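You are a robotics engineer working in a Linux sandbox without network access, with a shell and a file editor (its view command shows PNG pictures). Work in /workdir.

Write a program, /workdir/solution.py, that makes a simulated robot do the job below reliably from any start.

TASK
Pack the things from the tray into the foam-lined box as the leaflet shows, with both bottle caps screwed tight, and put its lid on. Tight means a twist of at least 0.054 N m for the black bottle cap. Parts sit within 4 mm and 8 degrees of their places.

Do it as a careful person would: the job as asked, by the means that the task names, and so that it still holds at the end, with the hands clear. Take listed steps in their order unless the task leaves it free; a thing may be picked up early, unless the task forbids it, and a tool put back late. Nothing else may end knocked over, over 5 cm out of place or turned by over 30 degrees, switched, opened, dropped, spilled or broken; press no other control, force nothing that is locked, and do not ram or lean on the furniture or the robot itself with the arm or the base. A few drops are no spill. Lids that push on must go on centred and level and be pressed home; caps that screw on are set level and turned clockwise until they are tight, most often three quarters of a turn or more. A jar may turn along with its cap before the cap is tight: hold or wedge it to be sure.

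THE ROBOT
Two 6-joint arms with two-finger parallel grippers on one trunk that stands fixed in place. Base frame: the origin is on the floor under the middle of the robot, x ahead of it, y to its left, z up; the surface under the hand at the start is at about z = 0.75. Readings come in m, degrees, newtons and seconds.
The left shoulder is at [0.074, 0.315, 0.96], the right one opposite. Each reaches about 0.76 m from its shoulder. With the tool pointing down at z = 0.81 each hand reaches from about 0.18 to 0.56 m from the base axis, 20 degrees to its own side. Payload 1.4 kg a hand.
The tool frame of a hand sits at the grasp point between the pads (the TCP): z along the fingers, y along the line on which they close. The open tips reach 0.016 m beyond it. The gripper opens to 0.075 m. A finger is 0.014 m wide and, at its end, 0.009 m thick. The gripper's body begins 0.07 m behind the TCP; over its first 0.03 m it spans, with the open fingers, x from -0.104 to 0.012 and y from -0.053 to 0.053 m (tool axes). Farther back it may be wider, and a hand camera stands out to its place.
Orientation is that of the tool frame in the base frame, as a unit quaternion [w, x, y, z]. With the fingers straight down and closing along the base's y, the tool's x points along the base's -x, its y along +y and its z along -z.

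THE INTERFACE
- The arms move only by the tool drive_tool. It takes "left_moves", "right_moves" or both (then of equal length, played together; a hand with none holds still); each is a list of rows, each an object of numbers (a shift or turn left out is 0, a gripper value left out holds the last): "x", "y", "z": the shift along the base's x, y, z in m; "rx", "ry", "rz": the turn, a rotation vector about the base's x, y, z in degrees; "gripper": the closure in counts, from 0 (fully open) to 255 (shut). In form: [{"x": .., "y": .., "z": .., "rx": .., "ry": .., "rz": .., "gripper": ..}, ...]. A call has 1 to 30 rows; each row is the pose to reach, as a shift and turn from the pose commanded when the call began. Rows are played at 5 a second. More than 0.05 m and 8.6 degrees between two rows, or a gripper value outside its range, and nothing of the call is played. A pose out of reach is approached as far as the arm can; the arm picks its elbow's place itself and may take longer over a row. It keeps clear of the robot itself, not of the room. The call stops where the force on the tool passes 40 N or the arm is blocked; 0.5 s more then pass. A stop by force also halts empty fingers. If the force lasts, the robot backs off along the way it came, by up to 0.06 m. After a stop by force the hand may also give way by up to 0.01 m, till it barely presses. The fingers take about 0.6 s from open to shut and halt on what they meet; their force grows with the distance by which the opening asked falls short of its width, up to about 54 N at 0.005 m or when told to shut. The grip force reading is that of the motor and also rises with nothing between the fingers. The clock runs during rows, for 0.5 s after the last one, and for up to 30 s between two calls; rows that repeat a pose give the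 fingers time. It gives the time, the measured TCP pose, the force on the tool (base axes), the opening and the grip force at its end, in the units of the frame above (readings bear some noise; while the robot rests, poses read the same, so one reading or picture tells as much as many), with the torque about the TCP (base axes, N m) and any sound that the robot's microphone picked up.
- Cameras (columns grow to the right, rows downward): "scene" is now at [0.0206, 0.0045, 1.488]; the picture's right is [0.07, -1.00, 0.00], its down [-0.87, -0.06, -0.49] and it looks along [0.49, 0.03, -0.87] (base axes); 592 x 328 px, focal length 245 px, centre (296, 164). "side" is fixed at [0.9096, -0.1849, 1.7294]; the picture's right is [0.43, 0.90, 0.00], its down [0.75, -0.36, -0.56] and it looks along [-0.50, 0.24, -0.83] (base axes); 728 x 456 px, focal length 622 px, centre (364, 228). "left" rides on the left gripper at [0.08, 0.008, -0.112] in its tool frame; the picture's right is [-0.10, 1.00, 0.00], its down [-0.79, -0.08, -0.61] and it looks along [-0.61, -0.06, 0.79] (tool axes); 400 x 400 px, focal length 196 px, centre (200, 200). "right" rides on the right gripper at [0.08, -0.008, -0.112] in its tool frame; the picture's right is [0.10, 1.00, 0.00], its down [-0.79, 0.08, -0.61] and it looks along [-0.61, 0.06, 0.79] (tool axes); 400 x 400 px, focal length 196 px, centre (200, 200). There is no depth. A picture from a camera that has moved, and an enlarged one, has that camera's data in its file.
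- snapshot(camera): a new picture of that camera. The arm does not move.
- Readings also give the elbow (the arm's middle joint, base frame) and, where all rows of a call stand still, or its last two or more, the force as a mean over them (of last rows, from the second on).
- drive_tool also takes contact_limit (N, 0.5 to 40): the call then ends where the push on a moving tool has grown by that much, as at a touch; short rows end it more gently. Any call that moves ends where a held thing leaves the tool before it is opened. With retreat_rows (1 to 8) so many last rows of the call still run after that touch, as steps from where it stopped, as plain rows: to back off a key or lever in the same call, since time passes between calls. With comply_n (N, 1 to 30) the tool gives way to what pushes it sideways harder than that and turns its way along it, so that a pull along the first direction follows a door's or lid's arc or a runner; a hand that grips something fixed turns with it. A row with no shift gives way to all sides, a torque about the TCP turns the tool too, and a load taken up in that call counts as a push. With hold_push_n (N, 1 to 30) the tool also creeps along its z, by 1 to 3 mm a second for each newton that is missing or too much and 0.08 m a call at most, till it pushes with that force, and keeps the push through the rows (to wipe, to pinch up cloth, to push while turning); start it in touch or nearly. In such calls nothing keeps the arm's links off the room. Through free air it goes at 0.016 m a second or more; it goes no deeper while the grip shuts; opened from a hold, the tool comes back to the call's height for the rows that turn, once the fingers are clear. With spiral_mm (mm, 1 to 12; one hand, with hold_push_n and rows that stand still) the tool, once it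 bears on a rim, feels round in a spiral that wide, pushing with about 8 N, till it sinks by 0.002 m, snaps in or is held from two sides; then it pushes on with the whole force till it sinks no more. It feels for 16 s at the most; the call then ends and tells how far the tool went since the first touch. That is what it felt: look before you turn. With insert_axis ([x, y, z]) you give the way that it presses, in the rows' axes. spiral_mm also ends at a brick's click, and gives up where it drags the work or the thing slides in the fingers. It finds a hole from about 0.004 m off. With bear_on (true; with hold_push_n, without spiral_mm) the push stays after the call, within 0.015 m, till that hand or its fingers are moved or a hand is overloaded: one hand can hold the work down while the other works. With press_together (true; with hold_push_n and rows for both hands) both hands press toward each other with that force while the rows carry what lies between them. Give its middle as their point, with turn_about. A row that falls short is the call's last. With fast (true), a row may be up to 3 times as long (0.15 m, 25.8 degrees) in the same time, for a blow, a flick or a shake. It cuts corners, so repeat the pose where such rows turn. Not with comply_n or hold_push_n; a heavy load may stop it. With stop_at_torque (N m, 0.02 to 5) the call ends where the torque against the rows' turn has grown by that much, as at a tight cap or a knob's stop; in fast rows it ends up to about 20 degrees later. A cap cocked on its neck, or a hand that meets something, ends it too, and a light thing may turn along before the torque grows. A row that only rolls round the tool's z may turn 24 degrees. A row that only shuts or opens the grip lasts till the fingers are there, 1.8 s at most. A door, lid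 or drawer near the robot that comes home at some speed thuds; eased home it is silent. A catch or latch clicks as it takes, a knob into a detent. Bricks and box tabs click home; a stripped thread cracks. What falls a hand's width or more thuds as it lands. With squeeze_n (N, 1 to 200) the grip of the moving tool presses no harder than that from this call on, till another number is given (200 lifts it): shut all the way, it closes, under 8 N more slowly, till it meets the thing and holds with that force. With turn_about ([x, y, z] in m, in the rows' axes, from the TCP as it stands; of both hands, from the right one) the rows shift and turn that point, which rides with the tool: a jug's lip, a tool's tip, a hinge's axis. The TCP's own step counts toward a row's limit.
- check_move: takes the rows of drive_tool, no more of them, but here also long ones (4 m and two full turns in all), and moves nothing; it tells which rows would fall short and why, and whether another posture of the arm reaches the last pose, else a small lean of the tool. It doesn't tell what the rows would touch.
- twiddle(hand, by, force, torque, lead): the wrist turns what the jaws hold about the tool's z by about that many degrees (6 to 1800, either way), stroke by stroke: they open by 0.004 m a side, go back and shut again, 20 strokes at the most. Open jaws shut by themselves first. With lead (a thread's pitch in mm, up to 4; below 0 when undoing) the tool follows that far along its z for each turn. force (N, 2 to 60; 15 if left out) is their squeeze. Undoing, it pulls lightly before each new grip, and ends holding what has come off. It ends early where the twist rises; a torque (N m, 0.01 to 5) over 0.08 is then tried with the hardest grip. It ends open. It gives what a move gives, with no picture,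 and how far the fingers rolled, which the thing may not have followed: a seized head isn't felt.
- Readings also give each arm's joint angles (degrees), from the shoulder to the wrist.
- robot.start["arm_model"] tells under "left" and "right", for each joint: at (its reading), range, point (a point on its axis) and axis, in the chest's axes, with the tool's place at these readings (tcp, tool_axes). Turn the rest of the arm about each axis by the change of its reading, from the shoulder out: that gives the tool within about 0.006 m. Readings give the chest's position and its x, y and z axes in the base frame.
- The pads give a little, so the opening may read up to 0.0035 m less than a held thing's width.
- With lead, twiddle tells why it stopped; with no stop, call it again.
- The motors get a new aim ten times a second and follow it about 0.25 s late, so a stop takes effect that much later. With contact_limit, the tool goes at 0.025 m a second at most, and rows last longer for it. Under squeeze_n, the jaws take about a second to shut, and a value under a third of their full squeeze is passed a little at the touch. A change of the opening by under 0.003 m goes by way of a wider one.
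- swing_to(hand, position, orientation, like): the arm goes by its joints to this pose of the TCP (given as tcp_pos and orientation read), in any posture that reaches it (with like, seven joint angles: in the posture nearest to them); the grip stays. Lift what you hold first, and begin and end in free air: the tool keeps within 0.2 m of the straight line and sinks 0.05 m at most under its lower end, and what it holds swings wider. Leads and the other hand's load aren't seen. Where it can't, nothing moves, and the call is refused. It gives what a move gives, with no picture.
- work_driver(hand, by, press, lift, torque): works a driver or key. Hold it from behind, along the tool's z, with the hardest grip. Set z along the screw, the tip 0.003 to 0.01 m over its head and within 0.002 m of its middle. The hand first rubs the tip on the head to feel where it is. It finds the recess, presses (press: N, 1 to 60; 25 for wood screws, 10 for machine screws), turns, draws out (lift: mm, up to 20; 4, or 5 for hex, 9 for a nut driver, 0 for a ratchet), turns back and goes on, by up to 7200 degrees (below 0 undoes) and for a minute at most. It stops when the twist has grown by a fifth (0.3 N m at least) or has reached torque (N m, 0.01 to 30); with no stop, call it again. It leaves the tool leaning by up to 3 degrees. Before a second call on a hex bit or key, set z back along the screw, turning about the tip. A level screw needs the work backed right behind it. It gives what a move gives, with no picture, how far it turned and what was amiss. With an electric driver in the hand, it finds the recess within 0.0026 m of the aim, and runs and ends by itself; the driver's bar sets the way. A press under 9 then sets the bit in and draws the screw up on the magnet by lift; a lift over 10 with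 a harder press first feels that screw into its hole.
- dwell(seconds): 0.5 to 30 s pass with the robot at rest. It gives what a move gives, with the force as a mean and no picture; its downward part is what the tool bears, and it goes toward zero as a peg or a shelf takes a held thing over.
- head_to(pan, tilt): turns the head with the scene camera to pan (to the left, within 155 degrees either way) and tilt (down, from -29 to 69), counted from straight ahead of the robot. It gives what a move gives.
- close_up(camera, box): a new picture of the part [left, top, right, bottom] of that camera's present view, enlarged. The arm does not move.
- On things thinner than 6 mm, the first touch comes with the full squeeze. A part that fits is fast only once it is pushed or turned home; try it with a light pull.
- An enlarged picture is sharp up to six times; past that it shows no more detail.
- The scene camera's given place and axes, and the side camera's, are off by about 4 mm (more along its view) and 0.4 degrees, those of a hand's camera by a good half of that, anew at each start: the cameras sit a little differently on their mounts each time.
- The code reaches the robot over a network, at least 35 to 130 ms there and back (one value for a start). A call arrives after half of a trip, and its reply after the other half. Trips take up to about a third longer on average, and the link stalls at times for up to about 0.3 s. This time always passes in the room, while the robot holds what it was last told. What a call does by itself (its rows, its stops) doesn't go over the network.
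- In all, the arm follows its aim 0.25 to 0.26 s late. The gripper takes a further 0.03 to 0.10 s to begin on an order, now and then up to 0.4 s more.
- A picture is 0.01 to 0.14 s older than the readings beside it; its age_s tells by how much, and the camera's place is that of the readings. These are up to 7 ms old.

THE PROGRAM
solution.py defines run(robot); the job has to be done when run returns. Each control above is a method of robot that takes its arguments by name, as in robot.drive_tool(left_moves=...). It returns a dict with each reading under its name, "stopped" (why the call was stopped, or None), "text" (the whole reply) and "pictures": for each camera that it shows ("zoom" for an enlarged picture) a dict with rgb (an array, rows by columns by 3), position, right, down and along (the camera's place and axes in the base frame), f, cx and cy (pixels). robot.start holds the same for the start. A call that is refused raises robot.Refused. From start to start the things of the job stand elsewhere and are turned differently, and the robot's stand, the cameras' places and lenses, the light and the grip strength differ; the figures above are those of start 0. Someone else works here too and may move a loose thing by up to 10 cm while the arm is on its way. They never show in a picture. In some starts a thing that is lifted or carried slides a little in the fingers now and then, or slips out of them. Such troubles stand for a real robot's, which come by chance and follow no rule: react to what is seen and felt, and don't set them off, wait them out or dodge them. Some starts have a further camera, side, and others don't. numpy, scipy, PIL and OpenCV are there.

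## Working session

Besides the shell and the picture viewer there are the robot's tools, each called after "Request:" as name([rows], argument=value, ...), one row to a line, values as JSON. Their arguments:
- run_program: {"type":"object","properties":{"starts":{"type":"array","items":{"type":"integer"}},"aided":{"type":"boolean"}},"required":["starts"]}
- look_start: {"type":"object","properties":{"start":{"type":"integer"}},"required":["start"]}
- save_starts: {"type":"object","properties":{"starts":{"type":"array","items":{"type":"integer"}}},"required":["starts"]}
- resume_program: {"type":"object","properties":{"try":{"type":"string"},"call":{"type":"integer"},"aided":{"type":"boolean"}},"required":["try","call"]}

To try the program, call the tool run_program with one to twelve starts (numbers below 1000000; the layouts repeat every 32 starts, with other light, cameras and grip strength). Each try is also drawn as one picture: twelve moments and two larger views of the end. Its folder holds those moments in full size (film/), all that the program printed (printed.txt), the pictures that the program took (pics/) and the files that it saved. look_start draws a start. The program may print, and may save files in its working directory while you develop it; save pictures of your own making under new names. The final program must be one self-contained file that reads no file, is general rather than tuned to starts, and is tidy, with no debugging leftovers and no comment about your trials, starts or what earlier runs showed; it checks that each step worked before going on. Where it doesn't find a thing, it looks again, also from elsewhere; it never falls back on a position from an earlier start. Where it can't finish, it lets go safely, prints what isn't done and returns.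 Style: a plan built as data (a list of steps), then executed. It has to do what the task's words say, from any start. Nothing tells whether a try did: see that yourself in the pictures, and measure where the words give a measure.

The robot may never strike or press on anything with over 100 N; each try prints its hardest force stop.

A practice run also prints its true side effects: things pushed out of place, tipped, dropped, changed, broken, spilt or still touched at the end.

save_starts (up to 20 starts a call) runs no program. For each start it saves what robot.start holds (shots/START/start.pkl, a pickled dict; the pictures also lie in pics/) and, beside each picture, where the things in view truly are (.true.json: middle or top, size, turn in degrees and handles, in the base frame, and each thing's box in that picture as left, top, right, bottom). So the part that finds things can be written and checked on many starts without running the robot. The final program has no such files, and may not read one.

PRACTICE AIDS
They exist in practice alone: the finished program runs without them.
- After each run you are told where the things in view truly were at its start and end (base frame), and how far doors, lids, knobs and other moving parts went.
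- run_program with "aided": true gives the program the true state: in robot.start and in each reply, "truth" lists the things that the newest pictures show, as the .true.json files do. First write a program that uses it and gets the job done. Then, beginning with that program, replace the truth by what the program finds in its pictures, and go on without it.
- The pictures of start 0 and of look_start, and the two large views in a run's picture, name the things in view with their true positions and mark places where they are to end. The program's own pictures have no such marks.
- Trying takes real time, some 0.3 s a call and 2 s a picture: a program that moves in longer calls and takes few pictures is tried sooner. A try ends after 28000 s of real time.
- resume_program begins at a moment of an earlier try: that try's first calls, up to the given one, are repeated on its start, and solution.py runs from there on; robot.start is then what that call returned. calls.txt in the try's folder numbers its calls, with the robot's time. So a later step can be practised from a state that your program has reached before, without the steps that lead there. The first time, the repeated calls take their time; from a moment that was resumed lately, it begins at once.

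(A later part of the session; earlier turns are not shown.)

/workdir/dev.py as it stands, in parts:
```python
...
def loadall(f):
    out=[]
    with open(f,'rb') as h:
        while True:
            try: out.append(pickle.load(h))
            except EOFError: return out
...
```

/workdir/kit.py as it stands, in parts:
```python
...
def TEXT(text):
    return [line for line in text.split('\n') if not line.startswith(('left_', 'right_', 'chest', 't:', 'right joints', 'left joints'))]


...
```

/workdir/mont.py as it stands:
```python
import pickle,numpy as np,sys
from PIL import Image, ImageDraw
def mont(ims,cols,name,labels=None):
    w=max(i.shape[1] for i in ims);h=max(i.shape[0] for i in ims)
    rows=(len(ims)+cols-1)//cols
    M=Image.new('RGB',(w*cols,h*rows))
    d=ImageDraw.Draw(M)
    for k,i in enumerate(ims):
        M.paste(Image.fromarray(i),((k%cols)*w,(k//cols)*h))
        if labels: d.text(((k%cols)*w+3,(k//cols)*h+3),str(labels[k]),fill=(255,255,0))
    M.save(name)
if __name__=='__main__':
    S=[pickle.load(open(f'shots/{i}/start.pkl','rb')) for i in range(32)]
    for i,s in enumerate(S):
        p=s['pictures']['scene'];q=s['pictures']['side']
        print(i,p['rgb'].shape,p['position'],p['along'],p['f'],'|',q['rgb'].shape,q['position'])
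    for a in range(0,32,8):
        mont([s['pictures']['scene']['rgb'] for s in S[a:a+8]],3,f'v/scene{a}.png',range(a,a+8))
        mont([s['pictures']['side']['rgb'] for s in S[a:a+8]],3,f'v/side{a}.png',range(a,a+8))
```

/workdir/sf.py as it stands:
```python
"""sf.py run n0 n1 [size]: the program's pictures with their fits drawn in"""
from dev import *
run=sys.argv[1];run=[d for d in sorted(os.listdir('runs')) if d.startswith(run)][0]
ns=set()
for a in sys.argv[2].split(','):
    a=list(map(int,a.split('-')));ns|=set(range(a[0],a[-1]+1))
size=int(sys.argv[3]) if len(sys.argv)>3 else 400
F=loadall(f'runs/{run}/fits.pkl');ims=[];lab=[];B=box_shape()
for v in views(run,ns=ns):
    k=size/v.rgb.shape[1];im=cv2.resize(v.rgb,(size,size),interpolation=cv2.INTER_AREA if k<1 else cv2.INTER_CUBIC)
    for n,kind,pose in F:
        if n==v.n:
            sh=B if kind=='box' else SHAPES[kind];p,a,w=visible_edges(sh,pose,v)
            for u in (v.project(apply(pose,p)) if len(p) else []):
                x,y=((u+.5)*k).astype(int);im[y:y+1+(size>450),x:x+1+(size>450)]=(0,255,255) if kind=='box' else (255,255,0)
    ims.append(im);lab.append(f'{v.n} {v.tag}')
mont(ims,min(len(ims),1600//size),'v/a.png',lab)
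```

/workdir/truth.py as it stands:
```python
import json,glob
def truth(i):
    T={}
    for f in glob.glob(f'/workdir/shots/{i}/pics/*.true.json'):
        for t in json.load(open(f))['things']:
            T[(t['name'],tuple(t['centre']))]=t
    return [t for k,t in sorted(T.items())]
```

```bash
cd /workdir && grep -n "heater" runs/031_start110/log.txt | cut -c1-170 | head -20; python sf.py 031_start110 84-90,91-97,151-153 300; python - <<'E'
from dev import *
R=loadall('runs/031_start114/rec.pkl')
for n,name,k,r in R[722:730]:
    if 'right_opening' in r: print(n,name,r['t'],r['right_opening'],r['right_finger_force'],r['right_tcp_pos'],{a:b for a,b in k.items() if 'moves' not in a},TEXT(r['text']))
E
grep -h " twist" runs/031_start10[78]/log.txt | cut -c1-200 | head -20
```

```text
32:[83 178s 26c] seek heater True 0.78 [0.513 0.279 0.755] 1.0
37:[83 178s 45c] seek heater False 0.78 [0.513 0.279 0.755] 1.0
38:[90 223s 46c] confirm heater 0.48 603 [0.6 -0.3 -0.2 | 0.1 -0.4 1.8]
39:[90 223s 60c] seek heater False 0.66 [0.567 0.559 0.776] -0.0
40:[97 253s 60c] confirm heater 0.17 689 [0.2 -3.4 -2.2 | 4.9 0.3 0.7]
41:[120 305s 67c] seek heater True 0.71 [ 0.483 -0.045  0.75 ] 1.0
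42:[120 305s 72c] seek heater False 0.82 [0.575 0.058 0.775] -0.0
66:[153 360s 76c]  around heater 0.24 0.16 63
67:[153 360s 76c] TROUBLE pack the bottles Lost('the heater is not where it was') check_around:1620<reach_round:1798<pick:1810<pack:1739<attempt:2128
73:[196 464s 86c] seek heater True 0.89 [0.513 0.279 0.755] 1.0
269:[557 996s 116c] heater heater left final cost 2.1 slant 15 tilt -0 [-2.588  0.    46.659] [0. 1. 0.]
286:[586 1034s 117c]  seated heater 0.84 0.8 125 [0.5 0.1 0.2 | -0.5 0.1 0.4] [1.9 0.1 1.6 | -0.6 -1.8 0.4]
474:[900 1512s 146c]  inspect heater 0.73 807 [-0.0 0.9 0.2 | 0.1 -0.2 0.5]
723 drive_tool 1172.8 0.0521 0.0 [0.3659, -0.4056, 0.7982] {} []
725 drive_tool 1174.2 0.0429 46.9 [0.3659, -0.4053, 0.7978] {'squeeze_n': 50} []
726 drive_tool 1175.6 0.0429 46.6 [0.3645, -0.4054, 0.8196] {} []
727 drive_tool 1177.8 0.0 0.0 [0.3682, -0.4065, 0.8911] {} ['stopped in row 5 (right hand): the held thing left the tool; the commanded pose is now the measured one']
729 drive_tool 1181.2 0.0 0.1 [0.3294, -0.1166, 0.9283] {} []
[191 349s 46c]  twist 216  [-8.5 -2.8 3.6 | -36.9 -0.5 -139.6] [ 0.01 -0.04  0.  ] [-4.1 -1.2 -0.4] 0.0198 []
[200 372s 46c]  twist 216  [-7.7 -2.9 3.5 | -36.8 0.2 -139.2] [-0.05  0.    0.03] [-1.  -1.1 -0.3] 0.0202 []
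[205 388s 46c]  twist 108 stopped in row 19 (right hand): the torque gr [-4.8 4.3 2.2 | 27.2 0.1 102.0] [ 0.    0.03 -0.03] [-0.6 -0.1  0. ] 0.0201 []
[211 398s 46c]  twist 12 stopped in row 3 (right hand): the torque gre [0.2 0.7 0.4 | 3.6 0.2 12.2] [-0.01 -0.01  0.02] [-0.2 -0.4 -0.3] 0.0197 []
[287 515s 62c]  twist 54  [-0.1 0.9 0.6 | -0.4 0.1 53.4] [-0.03 -0.02  0.03] [-1.3  0.3 -0.5] 0.0203 []
[293 526s 62c]  twist 54  [0.1 0.2 0.6 | -0.2 0.1 53.8] [-0.05 -0.03 -0.01] [-0.8 -0.2 -0.4] 0.02 []
[299 536s 62c]  twist 54  [0.7 -0.3 0.0 | -0.1 0.5 53.8] [-0.03 -0.01  0.03] [-2.5  0.1 -0.4] 0.0203 []
[303 545s 62c]  twist 54  [0.2 0.6 1.0 | -0.2 0.3 54.0] [-0.06 -0.04  0.05] [-5.7 -2.1  0.2] 0.0196 []
[311 556s 62c]  twist 54  [0.2 1.3 0.5 | 0.2 0.2 53.5] [-0.04  0.03  0.05] [ 1.  -0.2  0.2] 0.0201 []
[318 567s 62c]  twist 54  [0.5 -0.0 0.4 | -0.1 0.3 53.4] [-0.01 -0.03  0.05] [-1.3  0.1 -0.7] 0.0202 []
[327 580s 62c]  twist 54  [-0.8 -0.2 0.1 | -0.3 0.0 53.6] [0.01 0.02 0.03] [-0.4 -0.4 -0.2] 0.0201 []
[332 589s 62c]  twist 54  [-0.5 -0.7 0.5 | 0.2 -0.1 53.7] [-0.02 -0.01  0.01] [-1.4 -0.7 -0.4] 0.0204 []
[340 601s 62c]  twist 54  [0.6 1.4 0.1 | 0.2 0.6 53.1] [-0.04 -0.03  0.04] [-2.  -0.1 -0.2] 0.0201 []
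[346 611s 62c]  twist 54  [0.0 1.0 0.1 | -0.0 -0.0 53.4] [-0.01  0.04  0.1 ] [-2.5 -1.8 -0.5] 0.0197 []
[355 621s 62c]  twist 12 stopped in row 3 (right hand): the torque gre [0.3 -0.5 0.3 | 0.1 0.2 9.3] [-0.01  0.01 -0.05] [1.5 1.  1.2] 0.0203 []
[364 630s 62c]  twist 6 stopped in row 3 (right hand): the torque gre [-0.3 0.3 -0.5 | -0.3 0.1 8.7] [-0.01  0.05 -0.05] [1.9 0.  1.5] 0.0201 []
[186 344s 38c]  twist 192  [-0.4 -1.5 1.4 | 0.1 -0.3 -168.7] [-0.04 -0.02  0.01] [0.3 1.1 2.2] 0.0203 []
[193 364s 38c]  twist 192  [0.1 1.6 1.8 | 0.6 -0.5 -167.8] [-0.04  0.04  0.01] [0.4 1.  2.7] 0.0199 []
[201 386s 38c]  twist 180 stopped in row 6 (right hand): the torque gre [-1.4 0.6 1.6 | 0.6 1.0 -178.0] [-0.01 -0.02 -0.01] [ 0.  -0.1  0.7] 0.0201 []
[208 399s 38c]  twist 12 stopped in row 3 (right hand): the torque gre [0.7 -0.2 -0.3 | -0.1 0.1 9.5] [ 0.01 -0.03 -0.06] [0.1 1.3 0.7] 0.0202 []
```

View /workdir/v/a.png

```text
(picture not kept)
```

```bash
cd /workdir && cat src/62_find.py
```

```text
# ---------------------------------------------------------------- finding parts

PAINTS = {  # brightness, red over green and yellow over blue, as logarithms against the tray's grey; spread of brightness
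    'teal': (-0.45, -0.65, -0.3, 0.4), 'brown': (-0.8, 0.33, 0.3, 0.3), 'blue': (-0.25, -0.33, -0.72, 0.45),
    'pink': (0, 0.34, 0.14, 0.45), 'orange': (-0.25, 0.47, 0.95, 0.4), 'red': (-0.5, 0.78, 0.45, 0.35),
    'green': (-0.25, -0.22, 0.3, 0.35), 'yellow': (0, 0.12, 0.88, 0.45), 'purple': (-0.1, 0.21, -0.25, 0.45),
    'beige': (-0.05, 0.17, 0.38, 0.45), 'black': (-1, 0, 0, 0.3), 'white': (0.5, 0, 0.04, 0.2),
    'tray': (0, 0, 0, 0.2), 'table': (-0.27, 0.21, 0.73, 0.25)}
COLOURS = {
    'battery': ['blue'], 'teal bottle': ['teal'], 'red reel': ['red'], 'cotton buds': ['purple'], 'soap': ['pink'],
    'charger': ['orange'], 'green tube': ['green'], 'plasters': ['yellow'], 'thread': ['beige'], 'brown bottle': ['brown'],
    'adaptor': ['black'], 'heater': ['white'], 'white reel': ['patterned'], 'white tube': ['patterned'],
    'cap': ['black']}
OPPONENTS = np.array([[1, 1, 1], [3, -3, 0], [1.5, 1.5, -3]]) / 3
SEARCH_CELL = 4 * MM
SLICES = np.array([10, 30, 45, 62]) * MM   # heights over the ground at which colours are sought


def tones(view):
    return cv2.transform(np.log(cv2.GaussianBlur(view.rgb.astype(np.float32), (0, 0), 0.8) + 8), OPPONENTS)


def tone_of(views, points, paint):
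    """How grey shows in the views, judged by a surface of a known paint."""
    points = points.reshape(-1, 3)
    seen = np.concatenate([sample(tones(view), view.project(points)[None])[0][view.sees(points)] for view in views])
    return np.median(seen, 0) - PAINTS[paint][:3]


def paint_maps(view, grey):
    """For each paint, how likely each pixel is to show it."""
    image, maps = tones(view) - np.float32(grey), {}
    for name, (*tone, scatter) in PAINTS.items():
        sigma = np.r_[scatter, 0.04 + 0.17 * np.abs(tone[1:]) + 0.04 * np.hypot(*tone[1:])]
        strain = cv2.transform(np.square((image - np.float32(tone)) / np.float32(sigma)), np.ones((1, 3)))
        maps[name] = (1 + strain / 8) ** -6
    total = sum(maps.values()) + 0.01
    maps = {name: likelihood / total for name, likelihood in maps.items()}
    detail = cv2.GaussianBlur(abs(image[..., 0] - cv2.GaussianBlur(image[..., 0], (0, 0), 1.5)), (0, 0), 3)
    maps['patterned'] = (maps['black'] + maps['tray'] + maps['white']) * detail ** 2 / (detail ** 2 + 0.025 ** 2)
    return maps


class Search:
    """Seeks parts in a set of views, over a grid of points on which they may rest."""

    def __init__(self, views, grey, ground):
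        self.views, self.ground = views, ground
        self.edges = [edge_maps(view.contrast, 1.2) for view in views]
        self.paints = [paint_maps(view, grey) for view in views]
        self.slices = [ground.reshape(-1, 3) + [0, 0, height] for height in SLICES]
        self.open = [[view.sees(points) / self.distance(view, points) ** 2 for view in views] for points in self.slices]
        self.known, self.room = [], np.ones(ground.shape[:2])
        solid = cv2.GaussianBlur(np.maximum(self.votes(['table'], 0), ground[..., Z] > TABLE_Z + 1 * MM), (0, 0), 2)
        self.solid = np.minimum(maximum_filter(solid, 17) / 0.4, 1)

    @staticmethod
    def distance(view, points):
        return np.linalg.norm(points - view.pose[:3, 3], axis=-1)

    def exclude(self, pose, solids):
        """Takes a known thing, and what it hides, out of the search."""
        self.known.append((pose, solids))
        for points, weights in zip(self.slices, self.open):
            local = apply(inverse(pose), points)
            for view, weight in zip(self.views, weights):
                weight[hidden(local, apply(inverse(pose), view.pose[:3, 3])[0], solids, 2 * MM)] = 0
        for solid in solids:
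            outside = abs(apply(inverse(pose), self.ground + [0, 0, SLICES[0]]) - solid.middle) - solid.half
            self.room = np.minimum(self.room, np.linalg.norm(np.maximum(outside, 0), axis=2))

    def colour(self, paints, i, points):
        pixels = self.views[i].project(points)
        return sum(sample(self.paints[i][paint], pixels) for paint in paints)

    def votes(self, paints, layer):
        """For each ground point, how far the views agree on these paints in one of the slices."""
        points, weights = self.slices[layer].reshape(self.ground.shape), np.reshape(self.open[layer], (-1, *self.room.shape))
        return sum(weight * self.colour(paints, i, points) for i, weight in enumerate(weights)) / (weights.sum(0) + 15)

    def spots(self, kind, height):
        """The ground points over which the kind's colours stand out up to some height, best first."""
        blur = np.linalg.norm(SHAPES[kind].size[:2]) / SEARCH_CELL / 6
        votes = np.mean([self.votes(COLOURS[kind], layer) for layer in np.flatnonzero(SLICES < height)], 0)
        votes = cv2.GaussianBlur(votes, (0, 0), blur) - cv2.GaussianBlur(votes, (0, 0), 5 + 2 * blur)
        return [self.ground[j, i] for j, i in peaks(votes * self.solid * np.minimum(self.room / 0.022, 1), 10, 7)]

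    def scan(self, kind, spot, posture, turns):
        """The likeliest poses of a part near a spot, in one posture."""
        shape = SHAPES[kind]
        reach = 3 + int(np.linalg.norm(shape.size) / 0.022)
        steps = np.arange(-reach, reach + 1) * 3 * MM
        offsets = np.array([(x, y, 0) for x in steps for y in steps])[:, None]
        yaws = np.linspace(0, turns * np.pi, 1 + int(turns * (6 + np.linalg.norm(shape.size) / 0.009)), endpoint=False)
        poses, scores = shift(*spot) @ turn(Z, yaws) @ posture, np.zeros((len(yaws), len(offsets)))
        for i in self.nearest(spot, 5):
            view = self.views[i]
            for pose, score in zip(poses, scores):
                edges = visible_edges(shape, pose, view)
                points, along, worth = (column[::1 + len(edges[0]) // 50] for column in edges)
                if len(points) > 5:
                    layers = direction_bins(edge_geometry(points, along, pose, view)[1])
                    x, y = view.project(apply(pose, points) + offsets).round().astype(int).clip(0, len(view.rgb) - 1).T
                    score += worth @ self.edges[i][layers[:, None], y, x] / (worth.sum() + 5)
                    inner = apply(pose, 0.7 * points[::3] + 0.3 * shape.middle)
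                    score += 0.15 * self.colour(COLOURS[kind], i, inner + offsets).mean(1)
        return [shift(steps[a], steps[b]) @ poses[k] for k, a, b in peaks(scores.reshape(-1, len(steps), len(steps)), 2, 3)]

    def nearest(self, spot, count):
        """The views that show the most around a spot."""
        points = spot + np.array([(x, y, z) for x in (-0.01, 0.01) for y in (-0.01, 0.01) for z in (0.015, 0.045)])
        worth = np.array([view.sees(points, self.known).sum() / self.distance(view, spot) for view in self.views])
        return [i for i in np.argsort(-worth)[:count] if worth[i] > 0]

    def judge(self, kind, pose, tilt):
        """Fits a part near a pose and gives a mark for its edges and colours."""
        shape, chosen = SHAPES[kind], self.nearest(pose[:3, 3], 7)
        sigma = lever(inverse(pose) @ shift(*pose[:3, 3])) @ spread((tilt, tilt, 6), (4, 4, 0.7 + tilt / 3))
        found = refine(shape, pose, [self.views[i] for i in chosen], sigma, 3 * MM, self.known)
        inner, colours = apply(found.pose, 0.7 * shape.points[::5] + 0.3 * shape.middle), [np.zeros(5)]
        colours += [self.colour(COLOURS[kind], i, inner[None])[0][self.views[i].sees(inner, self.known)] for i in chosen]
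        overlap = -clearance(shape.solids, found.pose, self.known, 0.001)[0]
        return (found.support * found.count / (found.count + 15) + 0.3 * np.concatenate(colours).mean()
                - (overlap > 0.004)), found.pose

    def best(self, kind, lying, phantoms):
        """The mark and the pose of the likeliest part of a kind, other than the phantoms."""
        shape, found = SHAPES[kind], []
        turns = 0 if kind == 'cap' and not lying else 1 + lying

        def around(spot, stances):
            for stance in stances:
                for guess in self.scan(kind, spot, stance, turns):
                    mark, pose = self.judge(kind, guess, 3 if lying else 0.1)
                    false = any(other.kind == kind and gap(other.pose, pose)[0] < 0.008 for other in phantoms)
                    found.append((mark - false, pose, spot[Z], stance))
            return max(found, key=lambda one: one[0])

        for count, spot in enumerate(self.spots(kind, 0.02 if lying else shape.size[Z])):
            mark, pose, level, stance = around(spot, postures(shape)[1:] if lying else [np.eye(4)])
            if mark > 0.8 - 0.01 * count:
                break
        return around(np.r_[apply(pose, shape.middle)[0, :2], level], [stance])[:2]
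```

```bash
cd /workdir; ls; wc -l src/*.py; cat src/55_move.py
```

```text
__pycache__
aided.py
build.py
colours.pkl
dev.py
e1.py
e2.py
e3.py
fitted.pkl
harness.py
k0.py
kit.py
lib.py
m103.pkl
mont.py
o1.txt
o2.txt
pics
pnp.pkl
rep.py
rr.py
runs
sets.pkl
sf.py
shots
solution.py
src
src_v1
src_v2
start0
sub.py
t1.py
t10.py
t11.py
t12.py
t13.py
t14.py
t15.py
t16.py
t17.py
t18.py
t19.py
t2.py
t20.py
t21.py
t22.py
t23.py
t24.py
t25.py
t26.py
t27.py
t3.py
t30.py
t31.py
t32.py
t33.py
t34.py
t35.py
t4.py
t40.py
t41.py
t42.py
t43.py
t44.py
t45.py
t46.py
t47.py
t48.py
t5.py
t50.py
t51.py
t52.py
t53.py
t54.py
t55.py
t56.py
t57.py
t58.py
t59.py
t6.py
t60.py
t61.py
t62.py
t63.py
t64.py
t65.py
t66.py
t67.py
t68.py
t69.py
t7.py
t8.py
t9.py
truth.py
v
v008.pkl
vis0.py
   161 src/10_geo.py
    99 src/20_shape.py
   104 src/30_cat.py
   228 src/40_see.py
    38 src/45_room.py
    86 src/50_arm.py
   209 src/55_move.py
   195 src/60_plan.py
   145 src/62_find.py
   357 src/70_job.py
   331 src/75_work.py
   194 src/80_run.py
    20 src/99_dev.py
  2167 total
CALMING_ROWS = 5    # after a long move the hand sways on for a moment, though its readings stand still


def attitude(shoulder, x, y, z, lean, sideways, roll):
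    """Tool poses at these points, leaning away from the shoulder and to the side, and rolled."""
    bearing = np.arctan2(y - shoulder[1, 3], x - shoulder[0, 3])
    return shift(x, y, z) @ turn(Z, bearing) @ turn(Y, -lean) @ turn(X, sideways) @ turn(Z, roll) @ POINT_DOWN


def subdivide(waypoints, pace=1.0):
    """Joint angles along straight legs between the waypoints, in steps that one row can take."""
    path = []
    for a, b in zip(waypoints, waypoints[1:]):
        steps = np.diff(forward(np.linspace(a, b, 21)), axis=0)
        shifts = np.linalg.norm(steps[:, :3, 3], axis=1).max() / 0.042
        turns = np.linalg.norm(steps[:, :3, :3], axis=(1, 2)).max() / np.sqrt(2) / (7.4 * DEG)
        path += list(np.linspace(a, b, int(20 * max(shifts, turns) / pace) + 2)[1:])


class Arm:
    """Moves one arm to true poses and takes pictures with its camera."""

    def __init__(self, robot, side):
        self.robot, self.side = robot, side
        self.lens = robot.start['pictures'][side]
        self.model = ArmModel(side, inverse(read_pose(robot.start, side)) @ camera_pose(self.lens))
        self.aim = self.joints = read_joints(robot.start, side)
        self.heading = np.zeros(6)
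        self.rest = np.array([55 if side == 'left' else -55, 4, 14, -33, 0, 0]) * DEG
        self.part = self.held = None    # what the hand carries, and its pose in the tool's frame
        self.taken = []                 # the poses in that frame at which it may have been taken
        self.mishaps = []               # tool poses at which something went wrong
        self.read(robot.start)

    def read(self, reply):
        motors, self.reading = read_joints(reply, self.side), read_pose(reply, self.side)
        self.joints = np.clip(self.joints, motors - PLAY, motors + PLAY)
        self.opening = reply[self.side + '_opening']
        self.force = np.array(reply[self.side + '_ft_force'])
        self.torque = np.array(reply[self.side + '_ft_torque'])
        self.text = reply['text']

    @property
    def tool(self):
        return self.model.tool(self.joints)

    @property
    def empty(self):
        """Whether the shut fingers have nothing between them."""
        return self.opening < 0.008

    def hand(self):
        return hand_solids(round(self.opening / MM))

    def send(self, rows, opening=None, **options):
        """Plays rows of shifts and turns; gives the reason if the arm was stopped."""
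        rows = [dict(zip(('x', 'y', 'z', 'rx', 'ry', 'rz'), map(float, row))) for row in rows]
        if opening is not None:
            rows[0]['gripper'] = float(np.clip(255 * (1 - opening / WIDEST), 0, 255))
        reply = self.robot.drive_tool(**{self.side + '_moves': rows}, **options)
        self.read(reply)
        return reply['stopped'] or ('out of reach' if 'out of reach' in reply['text'] else None)

    def drive(self, path, opening=None, gain=0.7, **options):
        """Takes the joints through the rows of a path; gives the reason if the arm was stopped.

        Each aim is set ahead by the joints' friction and play. By the gain, what is still missed goes into later aims.
        """
        if np.isnan(path).any():
            raise Trouble(f'the {self.side} arm cannot reach that far')
        for first in range(0, len(path), 26):
            part, headings = np.array(path[first:first + 26]), [self.heading]
            for step in np.diff([self.joints, *part], axis=0):
                headings.append(np.clip(headings[-1] + step / (0.12 * DEG), -1, 1))
            aims = part + (FRICTION + PLAY) * headings[1:]
            before, poses = forward(self.aim), forward(subdivide([self.aim, *aims], 1.13))
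            turns = to_step(poses @ inverse(before))[:, :3] / DEG
            stopped = self.send(np.c_[poses[:, :3, 3] - before[:3, 3], turns], opening, **options)
            if stopped:
                self.aim, self.heading = self.joints, np.zeros(6)
                return stopped
            self.aim, self.heading = aims[-1] + gain * (self.joints - part[-1]), headings[-1]
        return None

    def settle(self, tool, tolerance):
        """Corrects the arm until the tool is at a pose, asking less the longer it takes; tells whether it got there."""
        for slack in (1, 1, 1, 1.2, 1.4, 1.7, 2, 2.5, 3):
            distance, angle = gap(self.tool, tool)
            if distance + 0.05 * angle < slack * tolerance:
                return True
            self.drive(subdivide([self.joints, self.model.joints(tool)]), gain=0.6)
        return gap(self.tool, tool)[0] < 4 * tolerance

    def grip(self, opening, squeeze=200):
        self.send([np.zeros(6)], opening, squeeze_n=squeeze)

    def column(self, tool, height, step=0.02, **options):
        """Goes straight up or down to some height above a tool pose, and at once onto that line."""
        now = self.tool[2, 3] - tool[2, 3]
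        heights = np.linspace(now, height, int(abs(height - now) / step) + 2)[1:]
        path = self.model.joints(self.above(tool, np.r_[heights, height]))
        return self.drive(subdivide([self.joints, *path]), **options)

    def ease(self, tool, *heights):
        """Steps down toward a tool pose. As no joint has to turn back, the hand keeps well to its line."""
        for height in heights:
            way = self.tool[Z, 3] - tool[Z, 3] - height
            if way > 0.0015:
                self.column(tool, height, max(way / 3.5, 0.0015), gain=0.6)

    def rise(self):
        """Goes straight up from where the hand has worked, slowly at first."""
        tool = self.tool
        self.column(tool, 0.025, 0.01)
        self.column(tool, LIFT)
        self.settle(self.above(tool, LIFT), 0.004)

    def room(self, tools, obstacles, enough=0.03):
        """The clearance of the hand and its load at each of the tool poses."""
        room = clearance(self.hand(), tools, obstacles, enough)
        return np.minimum(room, clearance(self.part.shape.solids, tools @ self.held, obstacles, enough)) if self.part else room

    def above(self, tools, height):
        """The tool poses raised by some height; where that is out of reach, leaning out just enough."""
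        tools = shift(z=height) @ tools
        bearing = np.arctan2(*(tools[..., :2, 3] - self.model.shoulder[:2, 3]).T[::-1])
        pivot = shift(*tools[..., :3, 3].T) @ turn(Z, bearing)
        result = tools
        for lean in np.arange(1, 250 * np.max(height), 1.5) * DEG:
            short = (self.model.leeway(result, slice(1, 4)) < 3 * DEG) & (lean < 250 * DEG * np.asarray(height))
            if not short.any():
                break
            result = np.where(short[..., None, None], pivot @ turn(Y, -lean) @ inverse(pivot) @ tools, result)
        return result

    def raised(self, joints, level):
        """Joint angles that lift the tool to some level, if it is lower and that can be reached."""
        tool = self.model.tool(joints)
        tool = self.above(tool, max(level - tool[2, 3], 0))
        return self.model.joints(tool) if self.model.leeway(tool) > 0 else joints

    def travel(self, goal, obstacles, opening=None, margin=0.02):
        """Goes to a tool pose, or to given joint angles, by a way that is clear."""
        start, end = self.joints, goal if goal.ndim == 1 else self.model.joints(goal)
        if np.isnan(end).any():
            raise Trouble('a pose is out of reach')
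        ends = self.model.tool(np.array([start, end]))
        tucked = [np.r_[joints[0], self.rest[1:5], joints[5]] for joints in (start, end)]
        ways = [[]]
        for height in (0.89, 0.92, 0.96):
            up, over = self.raised(start, height), self.raised(end, height)
            ways += [[up], [over], [up, over]]
        ways += [[up, tucked[0], over], [up, tucked[1], over], [up, *tucked, over]]
        rooms = self.room(ends, obstacles)
        for slope, way in itertools.product((0.15, 0), ways):
            tools = self.model.tool(subdivide([start, *way, end], 0.4))
            needed = 0.8 * rooms - 1 * MM + slope * np.linalg.norm(tools[:, None, :3, 3] - ends[:, :3, 3], axis=2)
            if (self.room(tools, obstacles, margin) >= np.minimum(needed.min(1), margin)).all():
                stopped = self.drive(subdivide([start, *way, *[end] * (1 + CALMING_ROWS)]), opening)
                if stopped and gap(self.tool, ends[1])[0] > 0.01:
                    raise Trouble(f'the {self.side} arm was stopped: {stopped}')
                return
        raise Trouble(f'the {self.side} arm has no clear way')

    def look(self, points=None, border=0.01):
        """A picture from the hand's camera, taken at rest; with points, enlarged to show them and a border."""
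        for attempt in range(3):
            if attempt:
                self.send([np.zeros(6)])
            pose = self.tool @ self.model.camera_in_tool()
            if points is None:
                picture = self.robot.snapshot(camera=self.side)['pictures'][self.side]
            else:
                picture = self.robot.close_up(camera=self.side, box=self.frame(pose, points, border))['pictures']['zoom']
            if gap(self.reading, camera_pose(picture) @ inverse(self.model.mount))[0] < 2.2 * MM:
                break
        return View(picture, pose, [(self.tool, self.hand()[:10])])

    def frame(self, camera, points, border):
        whole = View(self.lens, camera)
        width = whole.rgb.shape[1]
        pixels = whole.project(points).clip(0, width)
        distance = np.linalg.norm(np.mean(points, 0) - camera[:3, 3])
        size = int(np.clip(np.ptp(pixels, axis=0).max() + 2 * border * whole.focal / distance, width / 5, width))
        left, top = np.clip((pixels.min(0) + pixels.max(0) - size) / 2, 0, width - size).astype(int).tolist()
        return [left, top, left + size, top + size]

    def vantage(self, points, angles, heights, obstacles, margin, leeway, weights=1.0):
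        """A tool pose with the given lean, sideways lean and roll from which the points show best."""
        middle = points.mean(0)
        offsets = np.arange(-0.33, 0.331, 0.03)
        x, y, z = (axis.ravel() for axis in np.meshgrid(middle[0] + offsets, middle[1] + offsets, heights))
        tools = attitude(self.model.shoulder, x, y, z, *(np.array(angles) * DEG))
        wrists = apply(tools, (-0.044, 0, -0.1663))[:, 0]
        ahead = np.linalg.norm(wrists[:, :2] - self.model.shoulder[:2, 3], axis=1) > 0.2
        tools = tools[(self.model.leeway(tools) > leeway) & ahead & (np.minimum(x, wrists[:, 0]) > 0.18)]
        cameras = tools @ self.model.camera_in_tool()
        local = apply(inverse(cameras), points)
        u, v = abs(local[..., 0] / local[..., 2]), local[..., 1] / local[..., 2]
        free = np.min([0.95 - u, v + 0.95, 0.35 - v, u - v - 0.2, local[..., 2]], 0)
        distance = np.linalg.norm(local, axis=2)
        steepness = (cameras[:, None, 2, 3] - points[:, 2]) / distance
        score = (np.clip(free / 0.15, 0, 1) * steepness ** 2 / np.sqrt(distance) * weights).sum(1)
        best = np.argsort(-score)[:200]
        clear = best[(score[best] > 0) & (self.room(tools[best], obstacles, margin) >= margin)]
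        return tools[clear[0]] if len(clear) else None
```

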